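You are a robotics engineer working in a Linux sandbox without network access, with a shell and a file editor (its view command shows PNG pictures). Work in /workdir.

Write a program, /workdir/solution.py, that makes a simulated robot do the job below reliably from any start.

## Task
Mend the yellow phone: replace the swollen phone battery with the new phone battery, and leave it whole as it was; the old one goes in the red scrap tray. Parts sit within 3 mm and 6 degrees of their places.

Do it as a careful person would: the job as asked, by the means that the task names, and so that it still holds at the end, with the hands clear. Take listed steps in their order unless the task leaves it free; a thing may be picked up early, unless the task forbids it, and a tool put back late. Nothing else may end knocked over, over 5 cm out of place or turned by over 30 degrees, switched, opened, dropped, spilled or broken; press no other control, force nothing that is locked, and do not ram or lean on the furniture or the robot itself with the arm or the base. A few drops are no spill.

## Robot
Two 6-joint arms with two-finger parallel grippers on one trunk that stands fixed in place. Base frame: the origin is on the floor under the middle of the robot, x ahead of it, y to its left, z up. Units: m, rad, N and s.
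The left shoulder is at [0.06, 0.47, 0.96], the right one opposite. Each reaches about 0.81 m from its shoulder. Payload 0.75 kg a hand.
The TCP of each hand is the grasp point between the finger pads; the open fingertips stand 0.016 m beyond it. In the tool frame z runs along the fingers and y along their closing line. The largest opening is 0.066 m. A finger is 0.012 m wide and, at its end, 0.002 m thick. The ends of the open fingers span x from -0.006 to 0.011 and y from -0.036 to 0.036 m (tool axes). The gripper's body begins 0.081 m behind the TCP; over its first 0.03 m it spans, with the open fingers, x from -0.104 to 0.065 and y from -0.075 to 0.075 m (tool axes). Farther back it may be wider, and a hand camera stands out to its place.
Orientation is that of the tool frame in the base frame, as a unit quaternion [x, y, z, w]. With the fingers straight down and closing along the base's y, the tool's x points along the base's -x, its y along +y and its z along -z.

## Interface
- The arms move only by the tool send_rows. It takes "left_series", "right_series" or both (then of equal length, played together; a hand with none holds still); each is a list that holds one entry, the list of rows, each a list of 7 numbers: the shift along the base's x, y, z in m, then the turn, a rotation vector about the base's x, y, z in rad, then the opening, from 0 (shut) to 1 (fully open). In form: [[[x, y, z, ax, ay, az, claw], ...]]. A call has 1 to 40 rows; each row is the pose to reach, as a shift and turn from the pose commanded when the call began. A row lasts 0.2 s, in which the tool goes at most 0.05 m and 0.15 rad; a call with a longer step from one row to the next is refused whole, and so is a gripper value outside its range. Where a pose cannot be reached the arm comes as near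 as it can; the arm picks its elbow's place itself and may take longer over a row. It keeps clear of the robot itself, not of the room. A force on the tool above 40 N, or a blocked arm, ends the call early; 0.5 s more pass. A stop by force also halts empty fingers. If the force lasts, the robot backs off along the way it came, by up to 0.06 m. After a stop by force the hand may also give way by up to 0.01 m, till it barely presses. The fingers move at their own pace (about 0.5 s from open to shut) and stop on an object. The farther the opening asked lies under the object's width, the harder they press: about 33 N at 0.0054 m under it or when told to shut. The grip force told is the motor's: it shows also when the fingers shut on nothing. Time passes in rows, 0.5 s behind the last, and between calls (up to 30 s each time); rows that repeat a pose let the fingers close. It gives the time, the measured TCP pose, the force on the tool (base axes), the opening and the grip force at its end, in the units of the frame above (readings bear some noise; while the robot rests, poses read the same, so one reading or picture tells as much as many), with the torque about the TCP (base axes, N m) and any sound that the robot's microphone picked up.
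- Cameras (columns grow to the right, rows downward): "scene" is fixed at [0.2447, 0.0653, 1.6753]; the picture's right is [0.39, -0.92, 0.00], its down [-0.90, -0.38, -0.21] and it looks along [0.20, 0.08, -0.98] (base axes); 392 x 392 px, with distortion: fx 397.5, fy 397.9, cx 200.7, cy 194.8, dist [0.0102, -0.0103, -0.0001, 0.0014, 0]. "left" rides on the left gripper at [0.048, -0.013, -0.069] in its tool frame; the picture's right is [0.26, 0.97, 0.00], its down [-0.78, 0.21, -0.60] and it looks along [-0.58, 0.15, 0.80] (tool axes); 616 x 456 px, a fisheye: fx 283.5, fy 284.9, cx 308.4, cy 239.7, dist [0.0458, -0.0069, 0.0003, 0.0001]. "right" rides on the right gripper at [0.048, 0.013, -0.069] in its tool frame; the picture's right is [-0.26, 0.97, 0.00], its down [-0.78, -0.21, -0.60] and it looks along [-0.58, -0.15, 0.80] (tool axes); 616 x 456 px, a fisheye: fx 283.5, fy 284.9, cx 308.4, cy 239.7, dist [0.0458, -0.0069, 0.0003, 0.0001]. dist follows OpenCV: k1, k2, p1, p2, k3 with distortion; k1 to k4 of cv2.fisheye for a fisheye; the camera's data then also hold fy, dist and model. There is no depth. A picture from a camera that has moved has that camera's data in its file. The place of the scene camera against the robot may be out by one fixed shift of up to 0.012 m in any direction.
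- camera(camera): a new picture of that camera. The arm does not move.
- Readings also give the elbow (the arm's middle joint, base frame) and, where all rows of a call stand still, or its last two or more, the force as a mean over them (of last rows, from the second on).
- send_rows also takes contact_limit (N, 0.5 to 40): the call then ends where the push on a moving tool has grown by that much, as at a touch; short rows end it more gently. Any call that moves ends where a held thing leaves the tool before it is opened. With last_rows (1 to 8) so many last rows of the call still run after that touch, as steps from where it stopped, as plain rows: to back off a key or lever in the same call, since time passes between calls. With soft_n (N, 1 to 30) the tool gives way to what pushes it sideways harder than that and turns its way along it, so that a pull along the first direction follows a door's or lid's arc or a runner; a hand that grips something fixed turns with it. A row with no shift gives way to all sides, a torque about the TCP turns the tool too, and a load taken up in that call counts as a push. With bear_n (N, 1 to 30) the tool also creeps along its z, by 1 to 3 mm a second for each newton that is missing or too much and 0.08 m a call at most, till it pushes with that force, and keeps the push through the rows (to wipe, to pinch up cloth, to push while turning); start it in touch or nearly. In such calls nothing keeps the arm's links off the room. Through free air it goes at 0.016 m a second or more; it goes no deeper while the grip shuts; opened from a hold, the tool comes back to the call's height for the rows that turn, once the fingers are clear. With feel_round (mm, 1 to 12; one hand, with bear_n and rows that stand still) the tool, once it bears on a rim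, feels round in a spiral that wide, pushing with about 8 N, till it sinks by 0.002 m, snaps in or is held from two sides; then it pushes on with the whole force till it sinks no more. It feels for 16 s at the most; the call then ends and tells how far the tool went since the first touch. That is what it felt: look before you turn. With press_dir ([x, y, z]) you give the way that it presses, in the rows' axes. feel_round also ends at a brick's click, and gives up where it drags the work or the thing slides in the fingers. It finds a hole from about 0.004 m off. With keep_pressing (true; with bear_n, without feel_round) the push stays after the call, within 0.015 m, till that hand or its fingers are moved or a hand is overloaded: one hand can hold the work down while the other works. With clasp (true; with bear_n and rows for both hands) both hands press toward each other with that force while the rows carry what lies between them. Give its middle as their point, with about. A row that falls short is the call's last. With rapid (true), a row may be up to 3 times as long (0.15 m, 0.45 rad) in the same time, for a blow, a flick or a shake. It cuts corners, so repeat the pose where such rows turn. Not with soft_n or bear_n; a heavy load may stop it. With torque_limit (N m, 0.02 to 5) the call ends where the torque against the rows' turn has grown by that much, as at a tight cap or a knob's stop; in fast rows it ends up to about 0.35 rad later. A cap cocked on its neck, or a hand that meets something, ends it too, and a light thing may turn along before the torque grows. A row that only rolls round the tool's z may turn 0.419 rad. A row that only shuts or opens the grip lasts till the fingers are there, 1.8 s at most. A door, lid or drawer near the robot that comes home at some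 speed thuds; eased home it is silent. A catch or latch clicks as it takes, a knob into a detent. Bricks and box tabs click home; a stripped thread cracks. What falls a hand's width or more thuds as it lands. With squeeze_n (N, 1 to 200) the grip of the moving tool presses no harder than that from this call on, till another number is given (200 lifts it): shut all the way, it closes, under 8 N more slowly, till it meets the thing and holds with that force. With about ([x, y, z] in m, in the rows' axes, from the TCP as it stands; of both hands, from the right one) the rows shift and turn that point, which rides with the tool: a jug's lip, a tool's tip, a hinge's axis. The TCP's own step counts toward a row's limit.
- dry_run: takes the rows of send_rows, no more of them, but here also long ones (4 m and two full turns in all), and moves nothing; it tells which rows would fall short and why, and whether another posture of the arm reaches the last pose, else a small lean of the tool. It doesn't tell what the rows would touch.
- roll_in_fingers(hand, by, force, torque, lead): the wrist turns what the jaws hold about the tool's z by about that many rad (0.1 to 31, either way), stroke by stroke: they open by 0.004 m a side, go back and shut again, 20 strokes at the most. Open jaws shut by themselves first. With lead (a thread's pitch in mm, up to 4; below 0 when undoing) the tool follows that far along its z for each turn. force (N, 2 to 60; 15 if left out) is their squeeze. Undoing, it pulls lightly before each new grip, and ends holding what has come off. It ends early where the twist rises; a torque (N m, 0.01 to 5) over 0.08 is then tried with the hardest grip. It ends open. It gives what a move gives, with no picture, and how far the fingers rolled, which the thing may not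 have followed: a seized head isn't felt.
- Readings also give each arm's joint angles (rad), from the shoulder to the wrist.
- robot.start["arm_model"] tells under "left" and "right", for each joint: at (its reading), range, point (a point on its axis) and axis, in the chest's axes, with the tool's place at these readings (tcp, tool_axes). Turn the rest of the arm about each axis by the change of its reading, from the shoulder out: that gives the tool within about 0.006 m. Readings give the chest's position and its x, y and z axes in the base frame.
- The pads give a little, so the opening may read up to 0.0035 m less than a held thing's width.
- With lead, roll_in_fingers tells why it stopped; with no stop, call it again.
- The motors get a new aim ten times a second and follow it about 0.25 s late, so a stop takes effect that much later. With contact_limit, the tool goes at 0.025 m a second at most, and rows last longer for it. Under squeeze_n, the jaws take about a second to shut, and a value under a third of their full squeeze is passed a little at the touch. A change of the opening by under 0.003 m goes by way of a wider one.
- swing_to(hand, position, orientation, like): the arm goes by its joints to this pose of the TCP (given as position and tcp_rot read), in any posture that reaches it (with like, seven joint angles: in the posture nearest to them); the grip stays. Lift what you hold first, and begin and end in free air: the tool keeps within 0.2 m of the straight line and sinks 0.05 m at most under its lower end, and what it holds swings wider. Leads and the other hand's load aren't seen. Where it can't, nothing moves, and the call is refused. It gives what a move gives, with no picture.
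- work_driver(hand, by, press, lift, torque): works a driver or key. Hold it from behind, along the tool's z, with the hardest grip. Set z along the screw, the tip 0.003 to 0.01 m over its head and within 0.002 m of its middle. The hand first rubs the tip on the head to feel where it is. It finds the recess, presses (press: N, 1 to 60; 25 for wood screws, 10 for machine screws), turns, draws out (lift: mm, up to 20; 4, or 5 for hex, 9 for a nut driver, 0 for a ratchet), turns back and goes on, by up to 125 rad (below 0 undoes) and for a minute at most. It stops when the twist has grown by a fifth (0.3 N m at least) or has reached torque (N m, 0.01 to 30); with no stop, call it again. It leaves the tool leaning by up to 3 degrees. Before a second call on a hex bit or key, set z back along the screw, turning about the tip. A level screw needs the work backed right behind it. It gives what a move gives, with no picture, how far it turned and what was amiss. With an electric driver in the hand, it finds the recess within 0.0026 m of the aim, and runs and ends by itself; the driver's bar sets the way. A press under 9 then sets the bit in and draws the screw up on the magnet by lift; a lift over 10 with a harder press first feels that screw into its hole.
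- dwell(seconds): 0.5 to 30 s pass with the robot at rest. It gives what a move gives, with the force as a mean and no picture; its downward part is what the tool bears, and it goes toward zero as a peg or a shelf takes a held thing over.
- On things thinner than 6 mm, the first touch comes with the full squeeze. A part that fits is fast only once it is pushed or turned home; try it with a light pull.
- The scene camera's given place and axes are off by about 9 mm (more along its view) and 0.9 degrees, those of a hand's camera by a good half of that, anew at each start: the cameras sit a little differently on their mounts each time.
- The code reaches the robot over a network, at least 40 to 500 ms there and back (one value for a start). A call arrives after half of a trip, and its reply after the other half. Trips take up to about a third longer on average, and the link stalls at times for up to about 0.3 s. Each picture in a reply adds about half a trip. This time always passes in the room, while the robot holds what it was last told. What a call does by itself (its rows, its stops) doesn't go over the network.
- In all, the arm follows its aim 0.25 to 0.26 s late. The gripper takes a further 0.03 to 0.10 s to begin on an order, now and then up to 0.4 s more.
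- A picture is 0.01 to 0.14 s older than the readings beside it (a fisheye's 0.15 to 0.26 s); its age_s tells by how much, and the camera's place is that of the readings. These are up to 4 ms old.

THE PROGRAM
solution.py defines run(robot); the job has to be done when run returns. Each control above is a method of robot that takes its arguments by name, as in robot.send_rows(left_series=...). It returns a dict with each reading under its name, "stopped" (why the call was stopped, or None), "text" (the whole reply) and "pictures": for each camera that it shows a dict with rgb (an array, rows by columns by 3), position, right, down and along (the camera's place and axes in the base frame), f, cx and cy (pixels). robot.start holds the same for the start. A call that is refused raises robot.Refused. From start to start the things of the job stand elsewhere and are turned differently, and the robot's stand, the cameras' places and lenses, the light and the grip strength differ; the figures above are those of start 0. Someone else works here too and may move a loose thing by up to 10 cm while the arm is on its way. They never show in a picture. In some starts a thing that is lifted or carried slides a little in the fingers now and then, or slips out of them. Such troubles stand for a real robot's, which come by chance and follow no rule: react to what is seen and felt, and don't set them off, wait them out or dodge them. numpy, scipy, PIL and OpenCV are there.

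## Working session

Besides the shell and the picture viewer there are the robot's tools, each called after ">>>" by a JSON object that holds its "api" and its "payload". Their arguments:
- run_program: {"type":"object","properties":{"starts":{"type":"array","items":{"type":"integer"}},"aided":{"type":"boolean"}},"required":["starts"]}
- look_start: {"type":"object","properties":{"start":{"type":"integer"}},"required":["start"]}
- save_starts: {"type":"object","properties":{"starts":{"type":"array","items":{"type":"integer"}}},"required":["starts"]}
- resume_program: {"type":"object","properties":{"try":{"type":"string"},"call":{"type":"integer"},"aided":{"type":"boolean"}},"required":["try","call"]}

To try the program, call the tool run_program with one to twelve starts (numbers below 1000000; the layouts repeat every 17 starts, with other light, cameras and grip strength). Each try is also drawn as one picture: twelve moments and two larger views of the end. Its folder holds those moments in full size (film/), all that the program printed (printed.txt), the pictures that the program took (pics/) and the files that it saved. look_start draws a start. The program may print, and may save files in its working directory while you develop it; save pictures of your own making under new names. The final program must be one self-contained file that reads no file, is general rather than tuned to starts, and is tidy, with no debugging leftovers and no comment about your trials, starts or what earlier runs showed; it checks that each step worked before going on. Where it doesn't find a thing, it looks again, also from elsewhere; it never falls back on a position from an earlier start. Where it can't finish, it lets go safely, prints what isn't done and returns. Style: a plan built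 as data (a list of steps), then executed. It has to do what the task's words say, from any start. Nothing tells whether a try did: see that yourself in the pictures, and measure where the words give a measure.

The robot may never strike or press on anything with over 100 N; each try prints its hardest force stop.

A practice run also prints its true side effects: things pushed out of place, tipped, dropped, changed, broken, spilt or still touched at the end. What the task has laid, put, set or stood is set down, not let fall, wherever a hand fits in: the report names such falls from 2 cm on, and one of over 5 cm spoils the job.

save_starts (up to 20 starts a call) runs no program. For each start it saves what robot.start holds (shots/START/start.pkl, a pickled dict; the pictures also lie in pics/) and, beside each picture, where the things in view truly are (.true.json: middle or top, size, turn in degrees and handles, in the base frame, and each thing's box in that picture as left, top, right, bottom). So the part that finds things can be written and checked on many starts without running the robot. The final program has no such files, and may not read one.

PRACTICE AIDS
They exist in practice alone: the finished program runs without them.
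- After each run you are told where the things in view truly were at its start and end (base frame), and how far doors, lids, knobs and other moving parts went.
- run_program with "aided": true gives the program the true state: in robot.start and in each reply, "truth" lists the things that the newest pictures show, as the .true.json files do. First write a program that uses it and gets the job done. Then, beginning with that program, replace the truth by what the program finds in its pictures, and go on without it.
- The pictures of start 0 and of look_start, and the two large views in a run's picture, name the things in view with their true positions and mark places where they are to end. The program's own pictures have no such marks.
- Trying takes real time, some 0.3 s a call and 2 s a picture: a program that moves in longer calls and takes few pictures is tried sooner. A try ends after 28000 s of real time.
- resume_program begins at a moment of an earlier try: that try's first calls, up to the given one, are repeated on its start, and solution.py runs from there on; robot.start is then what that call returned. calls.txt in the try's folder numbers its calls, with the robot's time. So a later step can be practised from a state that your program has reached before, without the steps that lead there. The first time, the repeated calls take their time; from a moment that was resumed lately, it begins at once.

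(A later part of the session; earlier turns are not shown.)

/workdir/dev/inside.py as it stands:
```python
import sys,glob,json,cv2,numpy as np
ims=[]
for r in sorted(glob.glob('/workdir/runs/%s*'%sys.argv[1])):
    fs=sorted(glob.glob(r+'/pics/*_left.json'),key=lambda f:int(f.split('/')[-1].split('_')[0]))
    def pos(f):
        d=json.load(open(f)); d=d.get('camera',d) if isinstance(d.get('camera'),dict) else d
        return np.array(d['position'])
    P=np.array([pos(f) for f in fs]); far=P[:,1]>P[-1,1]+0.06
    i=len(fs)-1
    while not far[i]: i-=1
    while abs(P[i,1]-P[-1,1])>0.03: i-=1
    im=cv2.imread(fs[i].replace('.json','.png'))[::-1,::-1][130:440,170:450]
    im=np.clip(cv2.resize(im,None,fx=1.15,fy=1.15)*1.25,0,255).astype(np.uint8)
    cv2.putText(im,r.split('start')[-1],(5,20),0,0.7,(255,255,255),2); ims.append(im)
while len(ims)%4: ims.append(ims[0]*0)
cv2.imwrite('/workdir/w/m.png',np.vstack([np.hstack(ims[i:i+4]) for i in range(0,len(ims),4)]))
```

>>> {"api": "run_program", "payload": {"starts": [217,1011,1012,1013,1014,1015,20000,30001,40002,50003,60004]}}

```text
start 217: the program ran to its end; ended at 597 s after 373 calls; force stops 0; side effects: none; picture: runs/038_start217/film.png
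truly, at the start (base frame, m): new phone battery middle [0.366, 0.018, 0.778], turned -128.0 degrees; phone back cover middle [0.495, 0.138, 0.787], turned -90.0 degrees; red scrap tray top [0.563, 0.017, 0.764], turned -76.0 degrees; battery rest middle [0.366, 0.018, 0.767], turned -128.0 degrees; red scrap tray middle [0.563, 0.017, 0.774], turned -76.0 degrees; microfibre cloth middle [0.447, 0.432, 0.761], its own corners [[0.548, 0.352, 0.761], [0.529, 0.528, 0.761], [0.352, 0.51, 0.761], [0.371, 0.334, 0.761]], 100% lying open
truly, at the end (base frame, m): phone back cover middle [0.495, 0.138, 0.787], turned -90.0 degrees; swollen phone battery middle [0.557, 0.014, 0.767], turned -97.0 degrees; red scrap tray top [0.563, 0.018, 0.764], turned -76.0 degrees; red scrap tray middle [0.563, 0.018, 0.774], turned -76.0 degrees; battery rest middle [0.366, 0.018, 0.767], turned -128.0 degrees; phone repair leaflet middle [0.764, 0.172, 0.893], turned -90.0 degrees; microfibre cloth middle [0.447, 0.432, 0.761], its own corners [[0.548, 0.352, 0.761], [0.529, 0.528, 0.761], [0.352, 0.51, 0.761], [0.371, 0.334, 0.761]], 100% lying open
fit the new battery: the part slipped out of the fingers
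The battery is replaced and the phone is closed.

start 1011: the program ran to its end; ended at 647 s after 365 calls; force stops 0; side effects: none; picture: runs/038_start1011/film.png
truly, at the start (base frame, m): new phone battery middle [0.376, -0.011, 0.778], turned -75.0 degrees; phone back cover middle [0.495, 0.138, 0.787], turned -90.0 degrees; red scrap tray top [0.536, 0.004, 0.764], turned -100.0 degrees; battery rest middle [0.376, -0.011, 0.767], turned -75.0 degrees; red scrap tray middle [0.536, 0.004, 0.774], turned -100.0 degrees; microfibre cloth middle [0.447, 0.432, 0.761], its own corners [[0.548, 0.352, 0.761], [0.529, 0.528, 0.761], [0.352, 0.51, 0.761], [0.371, 0.334, 0.761]], 100% lying open; phone repair leaflet middle [0.728, 0.256, 0.893], turned -92.0 degrees
truly, at the end (base frame, m): phone back cover middle [0.495, 0.138, 0.787], turned -90.0 degrees; swollen phone battery middle [0.529, -0.001, 0.767], turned -122.0 degrees; red scrap tray top [0.536, 0.004, 0.764], turned -100.0 degrees; red scrap tray middle [0.536, 0.004, 0.774], turned -100.0 degrees; battery rest middle [0.376, -0.011, 0.767], turned -75.0 degrees; phone repair leaflet middle [0.728, 0.256, 0.893], turned -92.0 degrees; microfibre cloth middle [0.447, 0.432, 0.761], its own corners [[0.548, 0.352, 0.761], [0.529, 0.528, 0.761], [0.352, 0.51, 0.761], [0.371, 0.334, 0.761]], 100% lying open
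The battery is replaced and the phone is closed.

start 1012: the program ran to its end; ended at 559 s after 302 calls; force stops 0; side effects: none; picture: runs/038_start1012/film.png
truly, at the start (base frame, m): new phone battery middle [0.347, 0.188, 0.778], turned -74.0 degrees; phone back cover middle [0.495, 0.238, 0.787], turned -90.0 degrees; red scrap tray top [0.526, 0.119, 0.764], turned -89.0 degrees; battery rest middle [0.347, 0.188, 0.767], turned -74.0 degrees; microfibre cloth middle [0.447, 0.532, 0.761], its own corners [[0.548, 0.452, 0.761], [0.529, 0.628, 0.761], [0.352, 0.61, 0.761], [0.371, 0.434, 0.761]], 100% lying open; red scrap tray middle [0.526, 0.119, 0.774], turned -89.0 degrees
truly, at the end (base frame, m): phone back cover middle [0.495, 0.238, 0.787], turned -90.0 degrees; swollen phone battery middle [0.52, 0.114, 0.767], turned -112.0 degrees; red scrap tray top [0.526, 0.118, 0.764], turned -89.0 degrees; red scrap tray middle [0.526, 0.118, 0.774], turned -89.0 degrees; battery rest middle [0.347, 0.188, 0.767], turned -74.0 degrees; phone repair leaflet middle [0.743, 0.266, 0.893], turned -84.0 degrees; microfibre cloth middle [0.447, 0.532, 0.761], its own corners [[0.548, 0.452, 0.761], [0.529, 0.628, 0.761], [0.352, 0.61, 0.761], [0.371, 0.434, 0.761]], 100% lying open
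The battery is replaced and the phone is closed.

start 1013: the program ran to its end; ended at 571 s after 354 calls; force stops 0; side effects: none; picture: runs/038_start1013/film.png
truly, at the start (base frame, m): new phone battery middle [0.408, 0.034, 0.778], turned -77.0 degrees; phone back cover middle [0.495, 0.138, 0.787], turned -90.0 degrees; red scrap tray top [0.55, 0.029, 0.764], turned -89.0 degrees; battery rest middle [0.408, 0.034, 0.767], turned -77.0 degrees; red scrap tray middle [0.55, 0.029, 0.774], turned -89.0 degrees; microfibre cloth middle [0.447, 0.432, 0.761], its own corners [[0.547, 0.352, 0.761], [0.528, 0.528, 0.761], [0.352, 0.51, 0.761], [0.371, 0.334, 0.761]], 100% lying open
truly, at the end (base frame, m): phone back cover middle [0.495, 0.138, 0.787], turned -90.0 degrees; swollen phone battery middle [0.545, 0.024, 0.767], turned -111.0 degrees; red scrap tray top [0.55, 0.029, 0.764], turned -89.0 degrees; red scrap tray middle [0.55, 0.029, 0.774], turned -89.0 degrees; battery rest middle [0.408, 0.034, 0.767], turned -77.0 degrees; phone repair leaflet middle [0.741, 0.163, 0.893], turned -94.0 degrees; microfibre cloth middle [0.447, 0.432, 0.761], its own corners [[0.547, 0.352, 0.761], [0.528, 0.528, 0.761], [0.352, 0.51, 0.761], [0.371, 0.334, 0.761]], 100% lying open
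The battery is replaced and the phone is closed.

start 1014: the program ran to its end; ended at 554 s after 355 calls; force stops 0; side effects: none; picture: runs/038_start1014/film.png
truly, at the start (base frame, m): new phone battery middle [0.385, 0.041, 0.778], turned -110.0 degrees; phone back cover middle [0.495, 0.138, 0.787], turned -90.0 degrees; red scrap tray top [0.529, 0.005, 0.764], turned -91.0 degrees; battery rest middle [0.385, 0.041, 0.767], turned -110.0 degrees; red scrap tray middle [0.529, 0.005, 0.774], turned -91.0 degrees; microfibre cloth middle [0.447, 0.432, 0.761], its own corners [[0.548, 0.352, 0.761], [0.529, 0.528, 0.761], [0.352, 0.51, 0.761], [0.371, 0.334, 0.761]], 100% lying open
truly, at the end (base frame, m): phone back cover middle [0.495, 0.138, 0.787], turned -90.0 degrees; swollen phone battery middle [0.524, 0.002, 0.767], turned -112.0 degrees; red scrap tray top [0.53, 0.009, 0.764], turned -91.0 degrees; red scrap tray middle [0.53, 0.009, 0.774], turned -91.0 degrees; battery rest middle [0.385, 0.041, 0.767], turned -110.0 degrees; phone repair leaflet middle [0.723, 0.24, 0.893], turned -91.0 degrees; microfibre cloth middle [0.447, 0.432, 0.761], its own corners [[0.548, 0.352, 0.761], [0.529, 0.528, 0.761], [0.352, 0.51, 0.761], [0.371, 0.334, 0.761]], 100% lying open
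The battery is replaced and the phone is closed.

start 1015: the program ran to its end; ended at 636 s after 416 calls; force stops 0; side effects: none; picture: runs/038_start1015/film.png
truly, at the start (base frame, m): new phone battery middle [0.402, -0.012, 0.778], turned -83.0 degrees; phone back cover middle [0.495, 0.138, 0.787], turned -90.0 degrees; red scrap tray top [0.528, 0.03, 0.764], turned -88.0 degrees; battery rest middle [0.402, -0.012, 0.767], turned -83.0 degrees; red scrap tray middle [0.528, 0.03, 0.774], turned -88.0 degrees; microfibre cloth middle [0.447, 0.432, 0.761], its own corners [[0.548, 0.352, 0.761], [0.529, 0.528, 0.761], [0.352, 0.51, 0.761], [0.371, 0.334, 0.761]], 100% lying open
truly, at the end (base frame, m): phone back cover middle [0.495, 0.138, 0.787], turned -90.0 degrees; swollen phone battery middle [0.52, 0.027, 0.767], turned -110.0 degrees; red scrap tray top [0.528, 0.03, 0.764], turned -88.0 degrees; red scrap tray middle [0.528, 0.03, 0.774], turned -88.0 degrees; battery rest middle [0.402, -0.012, 0.767], turned -83.0 degrees; phone repair leaflet middle [0.731, 0.215, 0.893], turned -88.0 degrees; microfibre cloth middle [0.447, 0.432, 0.761], its own corners [[0.548, 0.352, 0.761], [0.529, 0.528, 0.761], [0.352, 0.51, 0.761], [0.371, 0.334, 0.761]], 100% lying open
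snap on the back cover: the back cover does not sit right
The battery is replaced and the phone is closed.

start 20000: the program ran to its end; ended at 564 s after 385 calls; force stops 0; side effects: none; picture: runs/038_start20000/film.png
truly, at the start (base frame, m): new phone battery middle [0.376, -0.011, 0.778], turned -75.0 degrees; phone back cover middle [0.495, 0.138, 0.787], turned -90.0 degrees; red scrap tray top [0.536, 0.004, 0.764], turned -100.0 degrees; battery rest middle [0.376, -0.011, 0.767], turned -75.0 degrees; red scrap tray middle [0.536, 0.004, 0.774], turned -100.0 degrees; microfibre cloth middle [0.447, 0.432, 0.761], its own corners [[0.548, 0.352, 0.761], [0.529, 0.528, 0.761], [0.352, 0.51, 0.761], [0.371, 0.334, 0.761]], 100% lying open; phone repair leaflet middle [0.728, 0.256, 0.893], turned -92.0 degrees
truly, at the end (base frame, m): phone back cover middle [0.495, 0.138, 0.787], turned -90.0 degrees; swollen phone battery middle [0.527, 0.0, 0.767], turned -122.0 degrees; red scrap tray top [0.535, 0.002, 0.764], turned -100.0 degrees; red scrap tray middle [0.535, 0.002, 0.774], turned -100.0 degrees; battery rest middle [0.373, -0.001, 0.767], turned -75.0 degrees; phone repair leaflet middle [0.728, 0.256, 0.893], turned -92.0 degrees; microfibre cloth middle [0.447, 0.432, 0.761], its own corners [[0.548, 0.352, 0.761], [0.529, 0.528, 0.761], [0.352, 0.51, 0.761], [0.371, 0.334, 0.761]], 100% lying open
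The battery is replaced and the phone is closed.

start 30001: the program ran to its end; ended at 632 s after 372 calls; force stops 0; side effects: none; picture: runs/038_start30001/film.png
truly, at the start (base frame, m): new phone battery middle [0.366, 0.018, 0.778], turned -128.0 degrees; phone back cover middle [0.495, 0.138, 0.787], turned -90.0 degrees; red scrap tray top [0.563, 0.017, 0.764], turned -76.0 degrees; battery rest middle [0.366, 0.018, 0.767], turned -128.0 degrees; red scrap tray middle [0.563, 0.017, 0.774], turned -76.0 degrees; microfibre cloth middle [0.447, 0.432, 0.761], its own corners [[0.548, 0.352, 0.761], [0.529, 0.528, 0.761], [0.352, 0.51, 0.761], [0.371, 0.334, 0.761]], 100% lying open; phone repair leaflet middle [0.764, 0.172, 0.893], turned -90.0 degrees
truly, at the end (base frame, m): phone back cover middle [0.495, 0.138, 0.787], turned -90.0 degrees; swollen phone battery middle [0.548, 0.009, 0.767], turned -98.0 degrees; red scrap tray middle [0.562, 0.017, 0.774], turned -77.0 degrees; battery rest middle [0.366, 0.018, 0.767], turned -128.0 degrees; phone repair leaflet middle [0.764, 0.172, 0.893], turned -90.0 degrees; microfibre cloth middle [0.447, 0.432, 0.761], its own corners [[0.548, 0.352, 0.761], [0.529, 0.528, 0.761], [0.352, 0.51, 0.761], [0.371, 0.334, 0.761]], 100% lying open
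truly, parts that move: kitchen scale tare button slides from 0 (shut) to 2 (open) mm: -0 at the start, -0 to -0 on the way, -0 at the end
The battery is replaced and the phone is closed.

start 40002: the program ran to its end; ended at 674 s after 454 calls; force stops 0; side effects: none; picture: runs/038_start40002/film.png
truly, at the start (base frame, m): new phone battery middle [0.403, 0.015, 0.778], turned -116.0 degrees; phone back cover middle [0.495, 0.138, 0.787], turned -90.0 degrees; red scrap tray top [0.545, 0.008, 0.764], turned -90.0 degrees; battery rest middle [0.403, 0.015, 0.767], turned -116.0 degrees; microfibre cloth middle [0.447, 0.432, 0.761], its own corners [[0.548, 0.352, 0.761], [0.529, 0.528, 0.761], [0.352, 0.51, 0.761], [0.371, 0.334, 0.761]], 100% lying open; red scrap tray middle [0.545, 0.008, 0.774], turned -90.0 degrees; phone repair leaflet middle [0.736, 0.227, 0.893], turned -96.0 degrees
truly, at the end (base frame, m): phone back cover middle [0.495, 0.138, 0.787], turned -90.0 degrees; swollen phone battery middle [0.537, 0.004, 0.767], turned -113.0 degrees; red scrap tray top [0.545, 0.009, 0.764], turned -90.0 degrees; red scrap tray middle [0.545, 0.009, 0.774], turned -90.0 degrees; battery rest middle [0.403, 0.015, 0.767], turned -116.0 degrees; phone repair leaflet middle [0.736, 0.227, 0.893], turned -96.0 degrees; microfibre cloth middle [0.447, 0.432, 0.761], its own corners [[0.548, 0.352, 0.761], [0.529, 0.528, 0.761], [0.352, 0.51, 0.761], [0.371, 0.334, 0.761]], 100% lying open
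fit the charging coil plate: the charging coil plate is not where it should be
snap on the back cover: the back cover does not sit right
The battery is replaced and the phone is closed.

start 50003: the program ran to its end; ended at 539 s after 365 calls; force stops 0; side effects: none; picture: runs/038_start50003/film.png
truly, at the start (base frame, m): new phone battery middle [0.408, -0.015, 0.778], turned -79.0 degrees; phone back cover middle [0.495, 0.138, 0.787], turned -90.0 degrees; red scrap tray top [0.54, 0.009, 0.764], turned -91.0 degrees; battery rest middle [0.408, -0.015, 0.767], turned -79.0 degrees; red scrap tray middle [0.54, 0.009, 0.774], turned -91.0 degrees; microfibre cloth middle [0.447, 0.432, 0.761], its own corners [[0.548, 0.352, 0.761], [0.529, 0.528, 0.761], [0.352, 0.51, 0.761], [0.371, 0.334, 0.761]], 100% lying open; phone repair leaflet middle [0.753, 0.214, 0.893], turned -94.0 degrees
truly, at the end (base frame, m): phone back cover middle [0.495, 0.138, 0.787], turned -90.0 degrees; swollen phone battery middle [0.535, 0.002, 0.767], turned -113.0 degrees; red scrap tray top [0.541, 0.009, 0.764], turned -91.0 degrees; red scrap tray middle [0.541, 0.009, 0.774], turned -91.0 degrees; battery rest middle [0.411, -0.02, 0.767], turned -79.0 degrees; phone repair leaflet middle [0.753, 0.214, 0.893], turned -94.0 degrees; microfibre cloth middle [0.447, 0.432, 0.761], its own corners [[0.548, 0.352, 0.761], [0.529, 0.528, 0.761], [0.352, 0.51, 0.761], [0.371, 0.334, 0.761]], 100% lying open
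The battery is replaced and the phone is closed.

start 60004: the program ran to its end; ended at 574 s after 346 calls; force stops 0; side effects: none; picture: runs/038_start60004/film.png
truly, at the start (base frame, m): new phone battery middle [0.385, 0.041, 0.778], turned -110.0 degrees; phone back cover middle [0.495, 0.138, 0.787], turned -90.0 degrees; red scrap tray top [0.529, 0.005, 0.764], turned -91.0 degrees; battery rest middle [0.385, 0.041, 0.767], turned -110.0 degrees; red scrap tray middle [0.529, 0.005, 0.774], turned -91.0 degrees; microfibre cloth middle [0.447, 0.432, 0.761], its own corners [[0.548, 0.352, 0.761], [0.529, 0.528, 0.761], [0.352, 0.51, 0.761], [0.371, 0.334, 0.761]], 100% lying open; phone repair leaflet middle [0.723, 0.24, 0.893], turned -91.0 degrees
truly, at the end (base frame, m): phone back cover middle [0.495, 0.138, 0.787], turned -90.0 degrees; swollen phone battery middle [0.525, 0.0, 0.767], turned -113.0 degrees; red scrap tray top [0.529, 0.005, 0.764], turned -91.0 degrees; red scrap tray middle [0.529, 0.005, 0.774], turned -91.0 degrees; battery rest middle [0.385, 0.041, 0.767], turned -110.0 degrees; phone repair leaflet middle [0.723, 0.24, 0.893], turned -91.0 degrees; microfibre cloth middle [0.447, 0.432, 0.761], its own corners [[0.548, 0.352, 0.761], [0.529, 0.528, 0.761], [0.352, 0.51, 0.761], [0.371, 0.334, 0.761]], 100% lying open
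The battery is replaced and the phone is closed.
```

```bash
cd /workdir && python dev/inside.py 038 && python - <<'EOF'
import cv2,glob,numpy as np
im=cv2.imread('/workdir/w/m.png'); cv2.imwrite('/workdir/w/m.png',cv2.resize(im,None,fx=.75,fy=.75,interpolation=cv2.INTER_AREA))
rows=[]
for s in ('1015','40002'):
    fs=sorted(glob.glob('/workdir/runs/038_start%s/pics/*_left.png'%s),key=lambda f:int(f.split('/')[-1].split('_')[0]))[-10:]
    ims=[]
    for f in fs:
        i=cv2.resize(cv2.imread(f)[::-1,::-1][60:456,130:490],None,fx=.6,fy=.6,interpolation=cv2.INTER_AREA); cv2.putText(i,s+' '+f.split('/')[-1][:3],(3,15),0,0.5,(255,255,255),2); ims.append(i)
    rows+=[np.hstack(ims[:5]),np.hstack(ims[5:])]
cv2.imwrite('/workdir/w/m1.png',np.vstack(rows))
EOF
cmp solution.py runs/038_start60004/solution.py && echo "solution.py is the tested file"
```

```text
solution.py is the tested file
```

View /workdir/w/m.png

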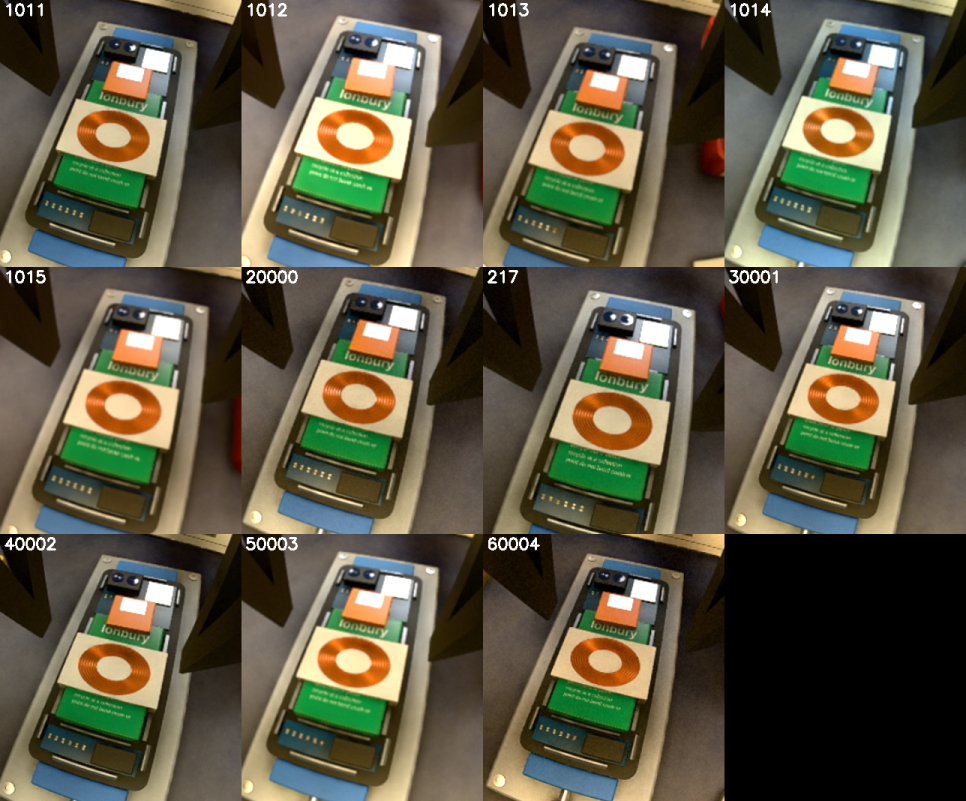

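View /workdir/w/m1.png

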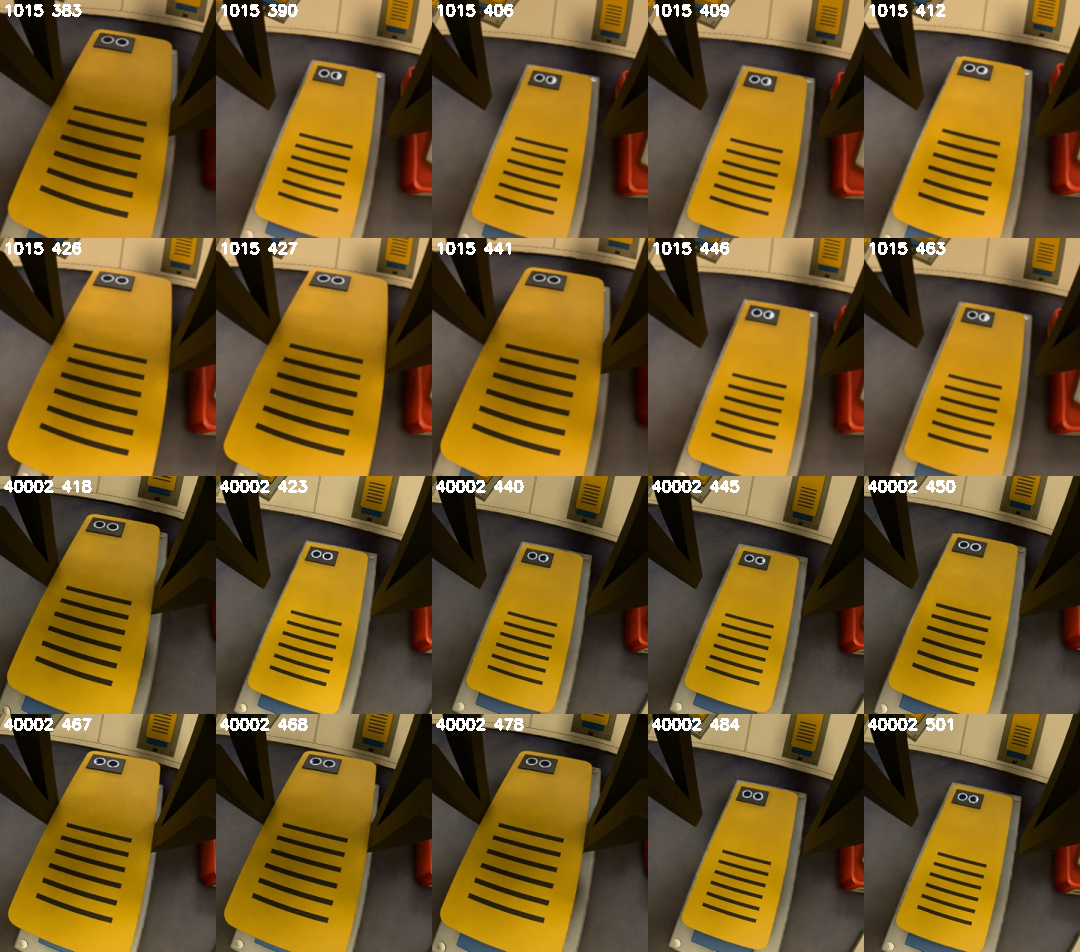

